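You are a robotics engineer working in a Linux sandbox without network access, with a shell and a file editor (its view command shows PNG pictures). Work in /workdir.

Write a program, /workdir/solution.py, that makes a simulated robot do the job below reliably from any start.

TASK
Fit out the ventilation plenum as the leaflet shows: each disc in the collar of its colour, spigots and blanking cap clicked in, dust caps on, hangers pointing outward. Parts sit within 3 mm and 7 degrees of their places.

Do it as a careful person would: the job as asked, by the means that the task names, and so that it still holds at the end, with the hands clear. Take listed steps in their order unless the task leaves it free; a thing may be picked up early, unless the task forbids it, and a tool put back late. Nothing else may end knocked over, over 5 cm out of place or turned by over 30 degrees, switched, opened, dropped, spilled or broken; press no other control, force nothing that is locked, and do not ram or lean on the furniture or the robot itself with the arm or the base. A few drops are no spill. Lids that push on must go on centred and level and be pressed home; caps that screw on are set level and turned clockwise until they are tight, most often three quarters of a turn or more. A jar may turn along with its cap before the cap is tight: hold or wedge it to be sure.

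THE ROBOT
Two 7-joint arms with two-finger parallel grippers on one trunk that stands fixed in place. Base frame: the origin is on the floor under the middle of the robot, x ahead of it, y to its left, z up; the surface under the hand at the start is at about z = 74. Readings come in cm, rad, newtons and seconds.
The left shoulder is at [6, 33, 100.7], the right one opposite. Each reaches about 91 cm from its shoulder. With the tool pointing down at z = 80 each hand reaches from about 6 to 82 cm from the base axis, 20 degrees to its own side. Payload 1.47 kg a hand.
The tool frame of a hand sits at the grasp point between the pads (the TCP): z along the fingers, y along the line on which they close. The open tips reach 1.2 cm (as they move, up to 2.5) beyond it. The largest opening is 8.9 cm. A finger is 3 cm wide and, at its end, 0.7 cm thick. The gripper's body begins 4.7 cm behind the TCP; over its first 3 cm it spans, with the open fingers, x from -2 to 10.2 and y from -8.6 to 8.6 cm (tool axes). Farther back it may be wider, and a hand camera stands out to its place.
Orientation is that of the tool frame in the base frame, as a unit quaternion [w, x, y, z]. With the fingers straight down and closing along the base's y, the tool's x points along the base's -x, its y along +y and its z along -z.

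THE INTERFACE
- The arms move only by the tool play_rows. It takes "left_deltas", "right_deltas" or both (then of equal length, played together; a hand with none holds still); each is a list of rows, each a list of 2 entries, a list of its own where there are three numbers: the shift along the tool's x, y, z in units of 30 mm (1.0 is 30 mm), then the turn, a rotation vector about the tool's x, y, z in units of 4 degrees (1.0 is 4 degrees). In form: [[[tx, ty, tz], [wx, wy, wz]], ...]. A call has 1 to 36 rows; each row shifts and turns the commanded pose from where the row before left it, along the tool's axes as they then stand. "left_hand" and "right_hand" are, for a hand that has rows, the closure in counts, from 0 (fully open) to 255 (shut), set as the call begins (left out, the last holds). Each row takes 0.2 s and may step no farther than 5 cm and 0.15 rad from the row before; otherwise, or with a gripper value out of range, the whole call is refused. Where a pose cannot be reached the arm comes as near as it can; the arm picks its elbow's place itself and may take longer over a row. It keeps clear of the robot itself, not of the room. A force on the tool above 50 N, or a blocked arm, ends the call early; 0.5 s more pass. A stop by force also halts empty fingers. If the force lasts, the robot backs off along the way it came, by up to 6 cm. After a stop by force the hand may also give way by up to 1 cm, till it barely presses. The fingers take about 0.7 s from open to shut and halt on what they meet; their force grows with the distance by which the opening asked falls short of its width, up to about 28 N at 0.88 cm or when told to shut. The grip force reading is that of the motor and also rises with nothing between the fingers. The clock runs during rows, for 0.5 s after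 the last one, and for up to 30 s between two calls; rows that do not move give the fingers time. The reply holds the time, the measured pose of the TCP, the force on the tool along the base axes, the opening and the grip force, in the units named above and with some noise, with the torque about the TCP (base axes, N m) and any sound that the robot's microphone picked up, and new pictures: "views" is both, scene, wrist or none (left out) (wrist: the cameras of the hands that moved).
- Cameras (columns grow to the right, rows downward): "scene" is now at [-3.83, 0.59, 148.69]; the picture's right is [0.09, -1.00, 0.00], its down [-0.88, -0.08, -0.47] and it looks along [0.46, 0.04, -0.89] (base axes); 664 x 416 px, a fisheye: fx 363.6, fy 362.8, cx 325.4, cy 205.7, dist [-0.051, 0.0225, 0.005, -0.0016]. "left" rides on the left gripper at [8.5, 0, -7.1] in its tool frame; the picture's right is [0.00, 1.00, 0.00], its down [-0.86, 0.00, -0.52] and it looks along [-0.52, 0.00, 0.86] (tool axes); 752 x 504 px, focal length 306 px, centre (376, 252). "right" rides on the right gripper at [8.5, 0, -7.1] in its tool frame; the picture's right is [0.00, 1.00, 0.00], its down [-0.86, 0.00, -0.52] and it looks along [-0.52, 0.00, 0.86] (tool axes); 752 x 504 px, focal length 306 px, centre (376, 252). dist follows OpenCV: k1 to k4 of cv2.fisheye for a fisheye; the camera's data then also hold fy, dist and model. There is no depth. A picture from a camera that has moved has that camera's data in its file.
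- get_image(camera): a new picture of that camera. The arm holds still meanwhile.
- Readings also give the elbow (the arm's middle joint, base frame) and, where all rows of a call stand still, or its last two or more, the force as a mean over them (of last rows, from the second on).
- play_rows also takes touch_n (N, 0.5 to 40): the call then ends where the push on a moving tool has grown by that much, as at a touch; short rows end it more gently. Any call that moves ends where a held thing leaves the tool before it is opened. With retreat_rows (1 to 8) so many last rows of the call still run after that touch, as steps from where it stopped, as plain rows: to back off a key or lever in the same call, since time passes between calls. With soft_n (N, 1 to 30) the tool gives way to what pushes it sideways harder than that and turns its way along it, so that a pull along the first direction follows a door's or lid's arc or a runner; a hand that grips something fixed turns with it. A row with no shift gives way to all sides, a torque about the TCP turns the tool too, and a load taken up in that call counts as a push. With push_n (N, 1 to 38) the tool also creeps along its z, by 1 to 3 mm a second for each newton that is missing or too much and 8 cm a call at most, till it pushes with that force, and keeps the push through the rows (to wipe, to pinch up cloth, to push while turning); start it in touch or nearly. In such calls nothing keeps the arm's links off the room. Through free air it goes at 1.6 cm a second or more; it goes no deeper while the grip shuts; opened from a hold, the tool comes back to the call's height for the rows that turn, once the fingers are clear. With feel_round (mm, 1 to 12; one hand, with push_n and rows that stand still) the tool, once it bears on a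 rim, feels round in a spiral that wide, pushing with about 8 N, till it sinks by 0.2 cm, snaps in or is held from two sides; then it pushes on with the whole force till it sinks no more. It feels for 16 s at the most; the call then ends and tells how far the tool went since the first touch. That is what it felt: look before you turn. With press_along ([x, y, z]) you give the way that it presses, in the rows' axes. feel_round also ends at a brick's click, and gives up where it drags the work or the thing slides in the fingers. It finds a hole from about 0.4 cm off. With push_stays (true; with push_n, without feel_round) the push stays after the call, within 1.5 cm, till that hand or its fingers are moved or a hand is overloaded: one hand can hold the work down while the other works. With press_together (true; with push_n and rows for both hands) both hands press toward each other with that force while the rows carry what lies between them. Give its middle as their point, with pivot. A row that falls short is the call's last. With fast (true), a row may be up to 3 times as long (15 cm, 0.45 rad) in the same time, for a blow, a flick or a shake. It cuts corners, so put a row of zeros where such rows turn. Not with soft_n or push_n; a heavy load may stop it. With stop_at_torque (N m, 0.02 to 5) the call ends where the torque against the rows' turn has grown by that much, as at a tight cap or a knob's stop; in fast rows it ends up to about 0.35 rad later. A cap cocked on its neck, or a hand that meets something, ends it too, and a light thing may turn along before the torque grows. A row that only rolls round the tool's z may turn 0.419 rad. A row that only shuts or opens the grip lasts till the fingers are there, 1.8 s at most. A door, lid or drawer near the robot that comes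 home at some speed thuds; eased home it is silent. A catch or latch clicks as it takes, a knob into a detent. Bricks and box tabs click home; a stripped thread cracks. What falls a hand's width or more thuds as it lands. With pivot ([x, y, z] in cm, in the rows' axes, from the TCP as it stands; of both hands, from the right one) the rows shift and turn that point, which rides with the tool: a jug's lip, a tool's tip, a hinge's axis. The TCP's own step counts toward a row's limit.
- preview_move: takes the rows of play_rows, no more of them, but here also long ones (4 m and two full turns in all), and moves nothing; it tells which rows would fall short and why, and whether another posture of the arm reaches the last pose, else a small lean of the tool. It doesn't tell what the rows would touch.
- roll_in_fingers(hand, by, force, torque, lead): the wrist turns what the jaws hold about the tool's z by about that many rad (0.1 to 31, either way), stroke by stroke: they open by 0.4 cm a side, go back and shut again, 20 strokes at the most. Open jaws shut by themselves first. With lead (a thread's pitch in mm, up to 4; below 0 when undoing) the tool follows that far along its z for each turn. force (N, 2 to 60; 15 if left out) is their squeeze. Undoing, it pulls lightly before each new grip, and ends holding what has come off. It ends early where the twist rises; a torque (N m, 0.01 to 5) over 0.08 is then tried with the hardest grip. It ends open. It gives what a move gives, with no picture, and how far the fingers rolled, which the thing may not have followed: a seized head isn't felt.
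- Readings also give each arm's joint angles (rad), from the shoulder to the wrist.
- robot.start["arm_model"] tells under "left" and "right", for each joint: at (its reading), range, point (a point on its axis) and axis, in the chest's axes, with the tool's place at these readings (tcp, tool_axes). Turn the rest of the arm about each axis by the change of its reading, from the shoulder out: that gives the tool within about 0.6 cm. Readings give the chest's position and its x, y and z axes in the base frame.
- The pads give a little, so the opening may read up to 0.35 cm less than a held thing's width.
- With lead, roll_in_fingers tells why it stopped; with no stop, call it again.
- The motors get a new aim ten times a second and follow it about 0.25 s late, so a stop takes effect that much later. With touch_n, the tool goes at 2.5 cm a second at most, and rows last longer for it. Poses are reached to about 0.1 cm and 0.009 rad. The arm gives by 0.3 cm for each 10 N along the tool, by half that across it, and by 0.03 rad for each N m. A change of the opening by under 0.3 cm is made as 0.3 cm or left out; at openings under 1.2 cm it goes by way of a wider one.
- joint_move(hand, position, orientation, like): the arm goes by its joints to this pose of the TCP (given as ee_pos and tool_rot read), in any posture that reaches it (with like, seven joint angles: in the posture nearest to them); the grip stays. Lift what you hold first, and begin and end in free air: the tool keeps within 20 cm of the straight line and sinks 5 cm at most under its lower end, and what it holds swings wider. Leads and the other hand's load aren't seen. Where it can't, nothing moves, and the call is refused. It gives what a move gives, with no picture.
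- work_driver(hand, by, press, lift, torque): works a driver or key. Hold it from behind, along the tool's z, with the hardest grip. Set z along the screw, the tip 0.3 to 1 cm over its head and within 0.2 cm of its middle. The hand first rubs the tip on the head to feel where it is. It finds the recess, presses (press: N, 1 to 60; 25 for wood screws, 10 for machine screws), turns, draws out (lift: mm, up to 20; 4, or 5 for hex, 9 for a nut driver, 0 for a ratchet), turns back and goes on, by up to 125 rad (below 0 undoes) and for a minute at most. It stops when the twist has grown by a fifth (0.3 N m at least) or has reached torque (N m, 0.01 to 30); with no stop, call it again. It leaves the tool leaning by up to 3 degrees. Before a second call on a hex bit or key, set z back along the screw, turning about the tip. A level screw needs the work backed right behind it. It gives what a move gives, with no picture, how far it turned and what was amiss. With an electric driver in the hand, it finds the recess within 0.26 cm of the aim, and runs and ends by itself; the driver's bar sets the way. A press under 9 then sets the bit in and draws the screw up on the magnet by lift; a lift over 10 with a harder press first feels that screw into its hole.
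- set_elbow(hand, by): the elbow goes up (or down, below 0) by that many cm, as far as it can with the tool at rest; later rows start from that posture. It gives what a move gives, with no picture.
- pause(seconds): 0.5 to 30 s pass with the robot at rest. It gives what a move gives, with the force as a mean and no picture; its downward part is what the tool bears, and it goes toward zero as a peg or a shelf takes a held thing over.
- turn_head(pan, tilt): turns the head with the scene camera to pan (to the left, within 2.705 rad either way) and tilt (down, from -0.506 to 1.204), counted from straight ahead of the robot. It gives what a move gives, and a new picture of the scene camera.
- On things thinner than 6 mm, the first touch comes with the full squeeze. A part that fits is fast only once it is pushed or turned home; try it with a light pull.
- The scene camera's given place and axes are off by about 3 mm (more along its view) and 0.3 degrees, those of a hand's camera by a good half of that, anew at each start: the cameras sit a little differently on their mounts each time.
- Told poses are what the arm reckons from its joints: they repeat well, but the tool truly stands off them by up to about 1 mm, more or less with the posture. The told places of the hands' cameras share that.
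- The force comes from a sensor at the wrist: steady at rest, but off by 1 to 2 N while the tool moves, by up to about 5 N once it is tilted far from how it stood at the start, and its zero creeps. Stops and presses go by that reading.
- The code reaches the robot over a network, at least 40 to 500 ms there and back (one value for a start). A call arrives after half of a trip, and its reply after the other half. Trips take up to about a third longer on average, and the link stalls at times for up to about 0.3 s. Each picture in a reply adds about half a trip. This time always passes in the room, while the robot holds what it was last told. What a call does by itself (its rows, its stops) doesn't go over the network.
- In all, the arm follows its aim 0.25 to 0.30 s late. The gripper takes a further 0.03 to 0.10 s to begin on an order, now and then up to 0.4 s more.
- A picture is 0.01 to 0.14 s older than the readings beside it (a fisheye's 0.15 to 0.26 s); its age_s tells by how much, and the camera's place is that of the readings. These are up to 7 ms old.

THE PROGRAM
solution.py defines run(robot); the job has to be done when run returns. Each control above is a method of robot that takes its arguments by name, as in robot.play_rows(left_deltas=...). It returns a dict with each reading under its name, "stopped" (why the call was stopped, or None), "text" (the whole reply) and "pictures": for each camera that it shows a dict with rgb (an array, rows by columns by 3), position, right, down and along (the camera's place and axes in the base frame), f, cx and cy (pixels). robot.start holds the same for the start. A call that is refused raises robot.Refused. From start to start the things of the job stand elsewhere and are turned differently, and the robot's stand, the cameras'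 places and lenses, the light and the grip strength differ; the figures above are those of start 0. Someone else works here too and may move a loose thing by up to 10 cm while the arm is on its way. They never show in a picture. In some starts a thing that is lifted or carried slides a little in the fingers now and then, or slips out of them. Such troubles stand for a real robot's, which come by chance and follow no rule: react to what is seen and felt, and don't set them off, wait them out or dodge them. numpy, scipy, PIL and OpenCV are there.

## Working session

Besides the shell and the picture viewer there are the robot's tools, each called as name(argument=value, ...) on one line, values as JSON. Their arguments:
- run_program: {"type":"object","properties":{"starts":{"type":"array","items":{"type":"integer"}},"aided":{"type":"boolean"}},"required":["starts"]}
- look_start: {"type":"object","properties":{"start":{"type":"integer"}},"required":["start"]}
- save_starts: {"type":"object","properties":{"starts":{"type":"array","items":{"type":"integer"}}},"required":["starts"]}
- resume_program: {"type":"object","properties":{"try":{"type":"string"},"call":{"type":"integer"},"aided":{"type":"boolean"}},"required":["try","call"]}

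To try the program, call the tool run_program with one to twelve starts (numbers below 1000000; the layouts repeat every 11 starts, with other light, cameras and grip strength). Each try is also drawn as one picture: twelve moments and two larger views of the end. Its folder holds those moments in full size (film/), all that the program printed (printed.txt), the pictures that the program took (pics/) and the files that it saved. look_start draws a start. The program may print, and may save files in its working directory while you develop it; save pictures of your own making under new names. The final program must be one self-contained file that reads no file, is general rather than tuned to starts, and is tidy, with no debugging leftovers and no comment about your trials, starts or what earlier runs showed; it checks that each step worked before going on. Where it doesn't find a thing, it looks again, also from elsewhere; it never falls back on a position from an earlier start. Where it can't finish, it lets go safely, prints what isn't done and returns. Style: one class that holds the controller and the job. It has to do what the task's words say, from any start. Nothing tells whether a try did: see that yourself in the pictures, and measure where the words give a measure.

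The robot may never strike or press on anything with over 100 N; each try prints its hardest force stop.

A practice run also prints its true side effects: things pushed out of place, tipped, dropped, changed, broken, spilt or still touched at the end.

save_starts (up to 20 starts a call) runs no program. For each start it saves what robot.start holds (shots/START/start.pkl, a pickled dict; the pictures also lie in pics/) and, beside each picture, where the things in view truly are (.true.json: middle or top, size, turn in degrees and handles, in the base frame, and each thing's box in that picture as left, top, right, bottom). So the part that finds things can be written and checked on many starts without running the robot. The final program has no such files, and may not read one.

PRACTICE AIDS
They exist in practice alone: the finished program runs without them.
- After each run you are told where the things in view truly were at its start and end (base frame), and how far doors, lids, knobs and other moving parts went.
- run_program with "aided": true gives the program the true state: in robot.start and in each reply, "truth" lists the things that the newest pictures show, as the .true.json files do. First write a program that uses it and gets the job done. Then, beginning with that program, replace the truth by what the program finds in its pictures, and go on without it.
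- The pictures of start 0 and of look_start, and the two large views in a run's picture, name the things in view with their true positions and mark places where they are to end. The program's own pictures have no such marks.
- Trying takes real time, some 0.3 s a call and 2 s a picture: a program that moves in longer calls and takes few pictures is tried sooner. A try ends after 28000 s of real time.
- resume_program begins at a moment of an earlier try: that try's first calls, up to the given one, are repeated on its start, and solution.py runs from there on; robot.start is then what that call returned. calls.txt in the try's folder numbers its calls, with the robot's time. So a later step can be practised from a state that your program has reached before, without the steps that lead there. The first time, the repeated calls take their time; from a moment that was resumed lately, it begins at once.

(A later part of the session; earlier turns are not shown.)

```bash
cd /workdir && cat src/00_head.py src/40_arm.py src/50_job.py
```

```text
"""Fit out the ventilation plenum in the leaflet's order: hangers, discs, blanking cap, spigots, dust caps.

Parts are found by colour and measured by fitting their outlines to the hand cameras' pictures.
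Grasps are planned against a height map of the bench and the arms' kinematics.
Lengths are in cm, forces in N and angles in degrees; joint angles and rotation vectors are in rad.
"""
import itertools
import math
import re
from functools import lru_cache
from types import SimpleNamespace as Record

import cv2
import numpy as np

cv2.setNumThreads(1)


# ---------------------------------------------------------------- poses (4 x 4 matrices)

UP = np.array([0.0, 0.0, 1.0])


def pose(position=(0, 0, 0), turn=(0, 0, 0)):
    """Pose from a position and either a rotation vector or a rotation matrix."""
    turn = np.asarray(turn, float)
    T = np.eye(4)
    T[:3, :3] = turn if turn.ndim == 2 else cv2.Rodrigues(turn)[0]
    T[:3, 3] = position
    return T


def spin(axis, degrees):
    return pose(turn=np.eye(3)["xyz".index(axis)] * math.radians(degrees))


def inverse(T):
    return pose(-T[:3, 3] @ T[:3, :3], T[:3, :3].T)


def apply(T, points):
    """Points moved by a pose, or by each of a stack of poses."""
    points = np.asarray(points, float)
    if T.ndim == 2:
        return points @ T[:3, :3].T + T[:3, 3]
    return points @ T[:, :3, :3].transpose(0, 2, 1) + T[:, None, :3, 3]


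def lifted(T, height):
    return pose(UP * height) @ T


def turn_of(T):
    return cv2.Rodrigues(np.ascontiguousarray(T[:3, :3]))[0].ravel()


def from_quaternion(position, quaternion):
    axis = np.array(quaternion[1:], float)
    return pose(position, 2 * math.atan2(np.linalg.norm(axis), quaternion[0]) * unit(axis))


def quaternion_of(T):
    half = np.linalg.norm(turn_of(T)) / 2
    return [math.cos(half), *(math.sin(half) * unit(turn_of(T))).tolist()]


def turn_between(A, B):
    return math.degrees(np.linalg.norm(turn_of(inverse(A) @ B)))


def tilt_of(T):
    return math.degrees(math.acos(np.clip(T[2, 2], -1, 1)))


def gap(A, B):
    """Level distance between the origins of two poses."""
    return float(np.linalg.norm(A[:2, 3] - B[:2, 3]))


def stepped(T, step, frame):
    """The pose shifted by step[:3] and turned by step[3:], both in the given frame."""
    return frame @ pose(step[:3], step[3:]) @ inverse(frame) @ T


def unit(vectors):
    return vectors / np.maximum(np.linalg.norm(vectors, axis=-1, keepdims=True), 1e-9)


def grid(*axes):
    return np.stack(np.meshgrid(*axes, indexing="ij"), -1).reshape(-1, len(axes)).astype(float)


def span(limit, step):
    """Evenly spaced values from -limit to limit."""
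    return np.linspace(-limit, limit, 2 * round(limit / step) + 1)


def circle(radius, count, height=0.0):
    angles = np.arange(count) * 2 * np.pi / count
    return np.column_stack([radius * np.cos(angles), radius * np.sin(angles), np.full(count, height)])


# ---------------------------------------------------------------- the arms

SIDES = {"left": 1, "right": -1}


def arm_model(start, hand):
    """An arm's joints and tool in the base frame, as they stand at the joint angles of the start."""
    model, chest = start["arm_model"][hand], pose(start["chest position"], np.transpose(start["chest axes"]))
    points, axes = apply(chest, model["point"]), unit(np.array(model["axis"]) @ chest[:3, :3].T)
    twists = np.zeros((7, 4, 4))
    twists[:, :3, :3], twists[:, :3, 3] = np.cross(np.eye(3), axes[:, None]), np.cross(points, axes)
    tool = chest @ pose(model["tcp"], turn_of(np.transpose(model["tool_axes"])))
    return Record(at=np.array(model["at"]), points=points, axes=axes, twists=twists, tool=tool,
                  roll_sense=np.sign(axes[6] @ tool[:3, 2]))


def postures(arm, tools):
    """Joint angles with the elbow up for a stack of tool poses, and how far each pose is missed."""
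    used = [0, 1, 3, 4, 5]
    angles = np.tile([0, 0.2, 0, 1.7, 0, 1.2, 0], (len(tools), 1))
    wrist = tools[:, :3, 3] - 20 * tools[:, :3, 2] - arm.points[0]
    angles[:, 0] = arm.axes[0, 2] * np.arctan2(wrist[:, 1], wrist[:, 0])
    for _ in range(10):
        links = [np.tile(np.eye(4), (len(tools), 1, 1))]
        for twist, change in zip(arm.twists, (angles - arm.at).T[..., None, None]):
            links.append(links[-1] @ (np.eye(4) + np.sin(change) * twist + (1 - np.cos(change)) * (twist @ twist)))
        reached = links[7] @ arm.tool
        axes = np.stack([links[joint][:, :3, :3] @ arm.axes[joint] for joint in used], 1)
        levers = reached[:, None, :3, 3] - np.hstack([apply(links[joint], arm.points[[joint]]) for joint in used])
        J = np.concatenate([np.cross(axes, levers), 20 * np.cross(axes, reached[:, None, :3, 2])], 2)
        miss = np.hstack([(tools - reached)[:, :3, 3], 20 * (tools - reached)[:, :3, 2]])
        steps = np.linalg.solve(J @ J.transpose(0, 2, 1) + np.eye(5), J @ miss[..., None])
        angles[:, used] += steps[..., 0].clip(-0.5, 0.5)
        angles[:, 3] = angles[:, 3].clip(min=0.45)
    sine, cosine = ((tools[:, :3, 0] * reached[:, :3, axis]).sum(1) for axis in (1, 0))
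    angles[:, 6] = arm.roll_sense * np.arctan2(sine, cosine)
    return angles, np.linalg.norm(miss, axis=1)


def strain(arm, tools):
    """How awkward each tool pose is for an arm; infinite where it is out of reach."""
    angles, miss = postures(arm, tools)
    _, shoulder, _, elbow, twist, wrist, roll = angles.T
    reached = ((miss < 0.1) & (shoulder > -1.1) & (elbow > 0.55) & (elbow < 2.95)
               & (np.abs(twist) < 1.3) & (wrist > 0.3) & (np.abs(roll) < 2.85))
    return np.where(reached, (roll / 2.6) ** 4 + (twist / 1.3) ** 4 + ((elbow - 1.8) / 1.2) ** 4, np.inf)


def within_reach(arm, tools):
    """The poses, each drawn toward the shoulder as far as the arm needs to reach it."""
    tools, far = tools.copy(), np.arange(len(tools))
    for _ in range(30):
        far = far[postures(arm, tools[far])[0][:, 3] < 0.52]
        if not len(far):
            break
        tools[far, :2, 3] += 0.4 * unit(arm.points[0, :2] - tools[far, :2, 3])
    return tools


def way_between(A, B, roll=0.0, count=90):
    """Poses along the straight line from A to B, with the wrist rolling by so many rad on the way."""
    swing = turn_of(B @ pose(turn=-roll * UP) @ inverse(A))
    way = np.array([pose(turn=share * swing) @ A @ pose(turn=share * roll * UP) for share in np.linspace(0, 1, count)])
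    way[:, :3, 3] = np.linspace(A[:3, 3], B[:3, 3], count)
    return way


def arched(way, levels):
    """A way raised, in one gentle arch, to at least these heights of the tool."""
    apart = np.linalg.norm(way[:, None, :2, 3] - way[:, :2, 3], axis=2)
    levels = (np.maximum(levels, way[:, 2, 3]) - 0.6 * apart).max(1)
    way = way.copy()
    way[:, 2, 3] = np.minimum(np.maximum.accumulate(levels), np.maximum.accumulate(levels[::-1])[::-1])
    return way


def eased(way, pace):
    """The poses of a way at which fast rows end, so that the tool starts and stops gently."""
    shifts = np.linalg.norm(np.diff(way[:, :3, 3], axis=0), axis=1)
    turns = np.linalg.norm(np.diff(way[:, :3, :3], axis=0), axis=(1, 2)) / math.sqrt(2)
    done = np.r_[0, np.cumsum(np.maximum(shifts / 6, turns / 0.24)) / pace]
    if done[-1] < 0.003:
        return []
    shares = np.linspace(0, 1, math.ceil(done[-1] + 0.8) + 1)[1:]
    return list(way[np.searchsorted(done, (3 - 2 * shares) * shares ** 2 * done[-1] - 1e-9)])


def rows_along(way):
    steps = [inverse(A) @ B for A, B in zip(way, way[1:])]
    return [[(step[:3, 3] / 3).tolist(), (np.degrees(turn_of(step)) / 4).tolist()] for step in steps]


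# ---------------------------------------------------------------- the job

STILL = [[0, 0, 0], [0, 0, 0]]
CLEARANCE, SWING_CLEARANCE = 2.0, 3.5  # room under the hand at rest, and on long moves, in which the arm lags
TALLEST_PART = 5.5
PARKED = np.array([31.0, 38.0, 111.0])  # where the left hand waits; the right one waits opposite
MARGINS = ((0.3, np.inf), (0.6, 1.5), (1.2, 0.5))  # room beside the hand, and the cost of not having it


def easiest(plans):
    return min(plans, key=lambda plan: plan.cost)


def new_part(name, colour, T):
    return Record(name=name, colour=colour, kind=KINDS[name], body=KINDS[name].bodies[colour], pose=T,
                  weighed=False, views=[])


class PlenumJob:
    """The controller and the job. A move that fails raises RuntimeError; the job then looks again and goes on."""

    def __init__(self, robot):
        self.robot, self.state, self.setbacks = robot, dict(robot.start), (RuntimeError, robot.Refused)
        self.arms = {hand: arm_model(robot.start, hand) for hand in SIDES}
        self.mounts = {hand: np.eye(4) for hand in SIDES}
        self.hand, self.held = "left", None
        self.plenum, self.bench, self.bench_levels = None, None, {}
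        self.fixtures, self.parts, self.seats = [], [], []
        self.doubt = None  # a place that needs a new look before the job goes on
        self.click_due = False  # whether a part that clicks is still to be pressed home, or has popped out
        self.tried = []  # tool poses that have been tried; others are preferred next time
        self.viewpoints = itertools.cycle((0, 35, -35))

    # ------------------------------------------------------------ moving

    def call(self, control, **arguments):
        reply = getattr(self.robot, control)(**arguments)
        self.state.update(reply)
        for sound in re.findall("snap|click|pop", "".join(re.findall("(?m)^heard.*", reply["text"]))):
            self.click_due = sound == "pop"
        return reply

    def reading(self, name, hand=None):
        return self.state[f"{hand or self.hand}_{name}"]

    def tool(self, hand=None):
        return from_quaternion(self.reading("ee_pos", hand), self.reading("tool_rot", hand))

    def holds(self, grip):
        return abs(self.reading("grip_width") - grip.width) < 0.4

    def play(self, rows, opening=None, **options):
        """Play rows with the working hand; gives why they were stopped, if they were."""
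        if opening is not None:
            options[self.hand + "_hand"] = int(np.clip(round((FULL_OPENING - opening) / 0.035), 0, 255))
        for first in range(0, len(rows), 36):
            reply = self.call("play_rows", **{self.hand + "_deltas": rows[first:first + 36]}, **options)
            if self.held and not self.holds(self.held.grip):
                self.held, self.doubt = None, apply(self.tool() @ self.held.in_hand, self.held.part.body.middle)
                raise RuntimeError("the part left the fingers")
            if reply["stopped"]:
                return reply["stopped"]
        return None

    def follow(self, ways, opening=None):
        """Go along some ways through free air, more slowly with a part in the hand."""
        arm, pace = self.arms[self.hand], 0.6 if self.held else 1.0
        stops = [T for way in ways for T in eased(way, pace)]
        rows = rows_along([self.tool(), *within_reach(arm, np.array(stops))]) if stops else [STILL]
        stopped = self.play(rows, opening, fast=True)
        if stopped:
            raise RuntimeError(stopped)

    def shift(self, by):
        self.follow([way_between(self.tool(), pose(by) @ self.tool())])

    def safe_levels(self, tools, opening, clearance):
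        """The heights at which these poses keep the hand, and what it holds, clear of everything."""
        narrow, wide = sorted((self.reading("grip_width"), opening or self.reading("grip_width")))
        points = hand_points(math.floor(narrow), math.ceil(wide))
        if self.held:
            points = np.vstack([points, apply(self.held.in_hand, self.held.part.body.corners)])
        floor = np.float32(BENCH_HEIGHT + (TALLEST_PART if self.fixtures else LEAFLET_TOP))
        heights = widened(height_map(self.things(), floor), clearance)
        return tools[:, 2, 3] + clearance - headroom(heights, tools, points)

    def raised(self, tools, opening=None):
        """These poses, each raised as far as it needs to be clear of everything."""
        tools = np.array(tools)
        tools[:, 2, 3] = np.maximum(tools[:, 2, 3], self.safe_levels(tools, opening, CLEARANCE))
        return tools

    def cross_over(self, goal, opening):
        """Go straight up, across over all that stands between, and straight down to the goal."""
        start, arm = self.tool(), self.arms[self.hand]
        roll = postures(arm, goal[None])[0][0, 6] - self.reading("joint angles")[6]
        way = way_between(start, goal, roll * arm.roll_sense)
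        clearance = SWING_CLEARANCE if gap(start, goal) > 5 or turn_between(start, goal) > 20 else CLEARANCE
        way = arched(way, self.safe_levels(way, opening, clearance))
        way = arched(way, self.safe_levels(within_reach(arm, way), opening, clearance))
        if opening and way[0, 2, 3] > start[2, 3] + 1:
            self.shift((way[0] - start)[:3, 3])
        self.follow([way_between(self.tool(), way[0]), way, way_between(way[-1], goal)], opening)

    def travel(self, goal, opening=None):
        """Go to the goal; if the arm falls short on the way, set out once more from there."""
        for _ in range(2):
            self.cross_over(goal, opening)
            if "out of reach" not in self.state["text"]:
                return
            if "other arm" in self.state["text"]:
                self.shift((3, 7 * SIDES[self.hand], 1))

    def lower(self, goal, force):
        """Go slowly down to the goal, ending at a touch; gives how far above it the tool ended."""
        start = self.tool()
        if gap(start, goal) > 2 or turn_between(start, goal) > 10:
            raise RuntimeError("the arm falls short")
        way = way_between(start, goal, count=2 + int(np.linalg.norm((goal - start)[:3, 3]) / 0.45))
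        self.play(rows_along(way), touch_n=force)
        return self.tool()[2, 3] - goal[2, 3]

    def push(self, force, rows=(STILL,) * 6, **options):
        """Push straight down."""
        self.play(list(rows), push_n=force, press_along=(-self.tool()[2, :3]).tolist(), **options)

    def set_opening(self, opening):
        self.play([STILL], opening)

    def park(self):
        """Take the working hand up and aside, with its elbow up again."""
        goal = pose(PARKED * (1, SIDES[self.hand], 1)) @ spin("z", 180) @ DOWN
        self.travel(goal)
        if gap(self.tool(), goal) > 8:
            raise RuntimeError("the hand does not get clear")
        if abs(self.reading("joint angles")[2]) > 0.3:
            self.call("joint_move", hand=self.hand, position=goal[:3, 3].tolist(), orientation=quaternion_of(goal),
                      like=postures(self.arms[self.hand], goal[None])[0][0].tolist())

    def use(self, hand):
        """Make a hand the working one."""
        if hand != self.hand or abs(self.reading("joint angles")[2]) > 0.7:
            self.park()
        self.hand = hand

    # ------------------------------------------------------------ looking

    def things(self):
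< truncated lines 343-594 >
...rt.body, part.pose, self.plenum.pose[2, 3])
        if part.name == "hanger" and np.abs(start - part.pose).max() < 3 and askew(part.kind, part.pose) < TUMBLED:
            touch, pivot, turns, room = STRADDLE, pose(apply(start, HANGER_BEND)), span(60, 20), 0
        else:
            start = part.pose
            touch, pivot, turns, room = fingertips(part.body, start), pose(middle_of(part)), [0], 12
        drags = grid(span(14, 2), span(14, 2), turns)
        drags = drags[np.linalg.norm(drags[:, :2], axis=1) > 2.5]
        lengths = 7 + np.linalg.norm(drags / (5, 5, 40), axis=1)
        lengths += (room - self.room_at(apply(pivot, drags), self.besides(part))).clip(min=0)
        least = min((self.efforts(source, hand, touch)[:, 0] + touch.costs).min() for hand in SIDES)
        for length, (x, y, turn) in zip(np.sort(lengths), drags[lengths.argsort()]):
            if least + length + 0.5 >= best.cost:
                break
            way = way_between(pivot, pivot @ pose((x, y, 0)) @ spin("z", turn), count=13) @ inverse(pivot) @ start
            outlines = apply(way, part.body.edges[:, 0])
            overlaps = (lookup(source.maps[0], cells_of(outlines)) > outlines[..., 2] + 0.3).sum(1)
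            if overlaps[-1] or overlaps.max() > overlaps[0] + 2:
                continue
            stops = [Record(pose=T, maps=source.maps, costs={}) for T in way[3::3]]
            for hand in SIDES:
                costs = self.efforts(source, hand, touch)[:, 0]
                for stop in stops:
                    if np.isfinite(costs).any():
                        costs = np.maximum(costs, self.efforts(stop, hand, touch)[:, 0])
                costs = costs + touch.costs + length
                if costs.min() < best.cost:
                    costs += 2 * min(self.efforts(stops[-1], taker, grip).min()
                                     for taker in SIDES for grip in part.kind.grips)
                if costs.min() < best.cost:
                    best = Record(cost=costs.min(), hand=hand, grip=touch, grasp=touch.tools[costs.argmin(), 0],
                                  source=source, target=None, moves=way @ inverse(start))
        return best

    def way_round(self, source):
        """The easiest move on the bench that brings a part nearer to being fitted."""
        part = source.part
        seats = self.empty_seats(part.name, part.colour)
        plan = self.detour(source, [self.site(seat.pose, seat=seat) for seat in seats])
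        tumbled = askew(part.kind, part.pose) > TUMBLED
        if plan.cost > 10 and tumbled:
            plan = easiest([plan, self.righting(source)])
        if plan.cost == np.inf or plan.cost > 8 and part.name == "hanger" and not tumbled:
            plan = easiest([plan, self.way_out(source)])
        return plan

    def hemmed_in(self, part):
        """Whether the fingers will be short of room for a part when the plenum is built up as far as its step."""
        before = list(KINDS)[:list(KINDS).index(part.name)]
        things = self.fixtures + [other for other in self.parts if other is not part and other.name not in before]
        things += [new_part(seat.name, seat.colour, seat.pose) for seat in self.seats
                   if seat.name in before + [part.name]]
        source = self.site(part.pose, part, things=things)
        return all(self.efforts(source, hand, grip).min() > 2 for grip in part.kind.grips for hand in SIDES)

    def freeing(self, part):
        """A move on the bench that helps to get at a part: its own if there is one, else that of a neighbour."""
        def distance(other):
            return np.linalg.norm(middle_of(other) - middle_of(part))
        plans = (self.way_round(self.site(other.pose, other))
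                 for other in sorted(self.parts, key=distance) if distance(other) < 13)
        return next((plan for plan in plans if plan.cost < np.inf), Record(cost=np.inf))

    def plan(self, seats):
        """The next move: free any part that would be hard to get at later, clear the plenum, fit the easiest part."""
        for part in self.parts:
            plan = self.freeing(part) if not part.weighed and self.hemmed_in(part) else Record(cost=np.inf)
            if plan.cost < np.inf:
                return plan
            part.weighed = True
        targets = [self.site(seat.pose, seat=seat) for seat in seats]
        loose = [part for part in self.parts if part.name == seats[0].name]
        on_top = [part for part in loose if middle_of(part)[2] > BENCH_HEIGHT + LID - 1]
        sources = [self.site(part.pose, part) for part in on_top or loose]
        plans = [[self.route(source, target, source.part.kind.grips[:source.part.colour == target.seat.colour])
                  for target in targets] for source in sources]
        pairing = min(itertools.permutations(range(len(targets)), len(sources)),
                      key=lambda order: sum(min(row[i].cost, 20) for row, i in zip(plans, order)))
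        best = easiest(row[i] for row, i in zip(plans, pairing))
        for source in sources:
            if best.cost > 6:
                best = easiest([best, self.way_round(source) if best.cost < np.inf else self.freeing(source.part)])
        if best.cost == np.inf:
            self.doubt = middle_of(sources[0].part)
            raise RuntimeError("there is no way to take the part")
        return best

    # ------------------------------------------------------------ handling parts

    def locate(self, part):
        """Measure a loose part from close by; if it has tumbled, the views in which it was found count too."""
        views, others = [self.look(), *part.views], self.besides(part)
        T = best_match(views, part.body, part.pose, pose(middle_of(part)), grid([0], [0], span(30, 5)),
                       grid(span(0.6, 0.1), span(0.6, 0.1), [0]), others)
        part.pose, support = settle(views, part.kind, part.body, T, self.plenum.pose[2, 3], others)
        if support < SIGHTED or part.views and coloured(views[:1], part, others) < 0.4:
            raise RuntimeError("the part is not where it was")

    def approach(self, plan):
        """Bring the plan's hand over its part, and measure that."""
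        part = plan.source.part
        self.use(plan.hand)
        self.doubt = middle_of(part)
        stand_off = lifted(part.pose @ plan.grasp @ pose(-4 * UP), 6)
        self.travel(self.raised([stand_off], plan.grip.opening)[0], plan.grip.opening)
        self.locate(part)

    def reach_down(self, tool, beyond, force, tolerance):
        """Lower the fingers to a pose, or to a touch up to so far beyond it."""
        self.travel(lifted(tool, 5))
        if self.lower(lifted(tool, -beyond), force) - beyond > tolerance:
            raise RuntimeError("something is in the fingers' way")

    def drag(self, plan):
        """Press the fingertips on a part and slide it over the bench."""
        self.approach(plan)
        self.reach_down(plan.source.part.pose @ plan.grasp, 1, 3, 1)
        self.push(5, [STILL] * 2 + rows_along(plan.moves @ self.tool()))
        self.doubt = apply(plan.moves[-1], self.doubt)
        self.shift(8 * UP)

    def pick(self, plan):
        """Take the plan's part; gives the pose in which it is to be left."""
        part, expected = plan.source.part, middle_of(plan.source.part)
        self.approach(plan)
        renewed = self.route(self.site(part.pose, part), plan.target, [plan.grip], [plan.hand])
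        if renewed.cost < np.inf:
            plan = renewed
        elif np.linalg.norm(middle_of(part) - expected) > 0.3:
            raise RuntimeError("there is no room for the fingers")
        self.reach_down(part.pose @ plan.grasp, 0, 6, 0.35)
        self.set_opening(0)
        if not self.holds(plan.grip):
            self.set_opening(plan.grip.opening)
            raise RuntimeError("the fingers missed the part")
        in_hand = inverse(plan.grasp)
        in_hand[::2, 3] = (inverse(self.tool()) @ part.pose)[::2, 3]
        self.parts = [other for other in self.parts if other is not part]
        self.held, self.doubt = Record(part=part, grip=plan.grip, in_hand=in_hand), None
        return plan.goal

    def measure_held(self, view, caution):
        """See how the part sits in the fingers; it may have slid. One view tells little of its distance."""
        body, sight = self.held.part.body, view.tool @ pose(1.5 * UP) @ spin("y", -CAMERA_SLANT - 3)
        T = best_match([view], body, view.tool @ self.held.in_hand, sight, grid([0], span(12, 3), [0]),
                       grid(span(1.2, 0.1), [0], span(0.9, 0.3)), caution=caution)
        T, support = fit([view], body, T, (0.2, 0.01, 1 / caution ** 2, 0.1, 0.3, 0.3), frame=sight)
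        if support > 0.33:
            self.held.in_hand = inverse(view.tool) @ T

    def let_go(self, T, back=0):
        """Open the fingers, draw them back so far and rise; gives the part, which is left at this pose."""
        held, self.held = self.held, None
        held.part.pose, held.part.views, self.doubt = T, [], apply(T, held.part.body.middle)
        self.set_opening(held.grip.opening)
        clear = self.tool() @ pose(-back * UP)
        self.follow([way_between(self.tool(), clear), way_between(clear, lifted(clear, 10))])
        return held.part

    def set_down(self, goal):
        """Put the held part on the bench; the place that it came from is known to be free."""
        tool = goal @ inverse(self.held.in_hand)
        self.travel(lifted(tool, 4))
        if self.lower(lifted(tool, -1), 4) > 2 and goal is not self.held.part.pose:
            self.doubt = goal[:3, 3]
            raise RuntimeError("something lies where the part was to go")
        doubt, topples = self.doubt, askew(self.held.part.kind, goal) > 5
        self.parts.append(self.let_go(goal, 4 * topples))
        if not topples:
            self.doubt = doubt

    def line_up(self, goal, caution):
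        """Hold the part over its seat and measure both; gives the tool's pose for the part to be home."""
        held = self.held
        self.travel(self.raised([lifted(goal, held.part.kind.entry + 4) @ inverse(held.in_hand)])[0])
        view = self.look()
        self.measure_held(view, caution)
        others = self.besides(self.plenum) + [Record(body=held.part.body, pose=view.tool @ held.in_hand)]
        plenum, _ = fit([view], PLENUM, self.plenum.pose, (0.05, 0.05, 0.005, 0, 0, 0.1), others, goal,
                        (3, 3, 2, 2, 1.5))
        return plenum @ inverse(self.plenum.pose) @ goal @ inverse(held.in_hand)

    def enter(self, home):
        """Lower the part into the mouth of its seat, feeling for it if need be; gives whether it went in."""
        kind = self.held.part.kind

        def height():
            return self.tool()[2, 3] - home[2, 3]
        self.travel(lifted(home, kind.entry + 2.2))
        if self.lower(lifted(home, -0.3), 4) > 0.7:
            self.push(10)
        if height() > kind.inside:
            self.push(10, feel_round=5)
            self.lower(lifted(self.tool(), -0.3 - height()), 6)
        return height() < kind.inside

    def press_home(self):
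        """Push the held part home, harder if a click stays out; without one, a light pull tells whether it is fast."""
        kind = self.held.part.kind
        self.push(CLICK_FORCE if self.click_due else kind.push)
        if self.click_due:
            self.lower(lifted(self.tool(), -1.5), CLICK_FORCE)
        if self.click_due and kind.clicks:
            pull = way_between(self.tool(), lifted(self.tool(), 0.6), count=13)
            self.click_due = not self.play(rows_along(pull), touch_n=4)
        return not (self.click_due and kind.clicks)

    def insert(self, seat, goal):
        """Fit the held part in its seat, and check that it is there."""
        origin = self.held.part.pose
        self.click_due |= self.held.part.kind.clicks
        inside = np.linalg.norm((origin - goal)[:3, 3]) < 0.6 and tilt_of(origin) < 4
        if not (inside and self.press_home()) and not any(
                self.enter(self.line_up(goal, caution)) and self.press_home() for caution in (10, 3, 10)):
            raise RuntimeError("the part does not go home")
        part = self.let_go(goal)
        if not self.sits(part, [self.look()]) and not self.sits(part, self.views_around(middle_of(part))):
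            raise RuntimeError("the part is not in its seat")
        seat.part, self.doubt = part, None

    def sits(self, part, views):
        """Whether the views show a part at its place."""
        T, support = fit(views, part.body, part.pose, (0.1, 0.1, 0.1, 0.5, 0.5, 3), self.things())
        moved = np.linalg.norm((T - part.pose)[:3, 3])
        return support > 0.35 and moved < 0.4 and coloured(views, part, self.things()) > 0.5

    # ------------------------------------------------------------ the steps

    def carry_out(self, plan):
        try:
            if plan.target is None:
                self.drag(plan)
            elif plan.target.seat:
                self.insert(plan.target.seat, self.pick(plan))
            else:
                self.set_down(self.pick(plan))
        finally:
            self.tried.append(plan.source.pose @ plan.grasp)

    def do_step(self, name):
        """Fill all seats of a kind."""
        searches = 0
        for _ in range(40):
            seats, loose = self.empty_seats(name), sum(part.name == name for part in self.parts)
            if not seats:
                return
            try:
                if self.held:
                    self.set_down(self.held.part.pose)
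                elif self.doubt is not None:
                    self.look_around(name)
                elif loose < len(seats) and searches < (1 if loose else 5):
                    searches += 1
                    self.take_stock(self.views_of_bench(), self.bench, searches > 1, name)
                elif loose:
                    self.carry_out(self.plan(seats))
                else:
                    raise LookupError(f"a {name} is nowhere to be seen")
            except self.setbacks as setback:
                print(f"{name}: {setback}")
        raise LookupError(f"no way was found to fit a {name}")

    def withdraw(self):
        """Put back what the hand still holds, and take the hand clear."""
        try:
            if self.held:
                self.set_down(self.held.part.pose)
            self.park()
        except self.setbacks as setback:
            print(f"withdrawing: {setback}")

    def run(self):
        try:
            self.find_workplace()
            for name in KINDS:
                self.do_step(name)
            print("The plenum is fitted out.")
        except (LookupError, *self.setbacks) as reason:
            left = [f"{seat.colour} {seat.name}" for seat in self.seats if not seat.part]
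            print(f"Not finished, as {reason}. Not fitted: {', '.join(left) or 'all parts'}.")
        self.withdraw()


def run(robot):
    PlenumJob(robot).run()
```

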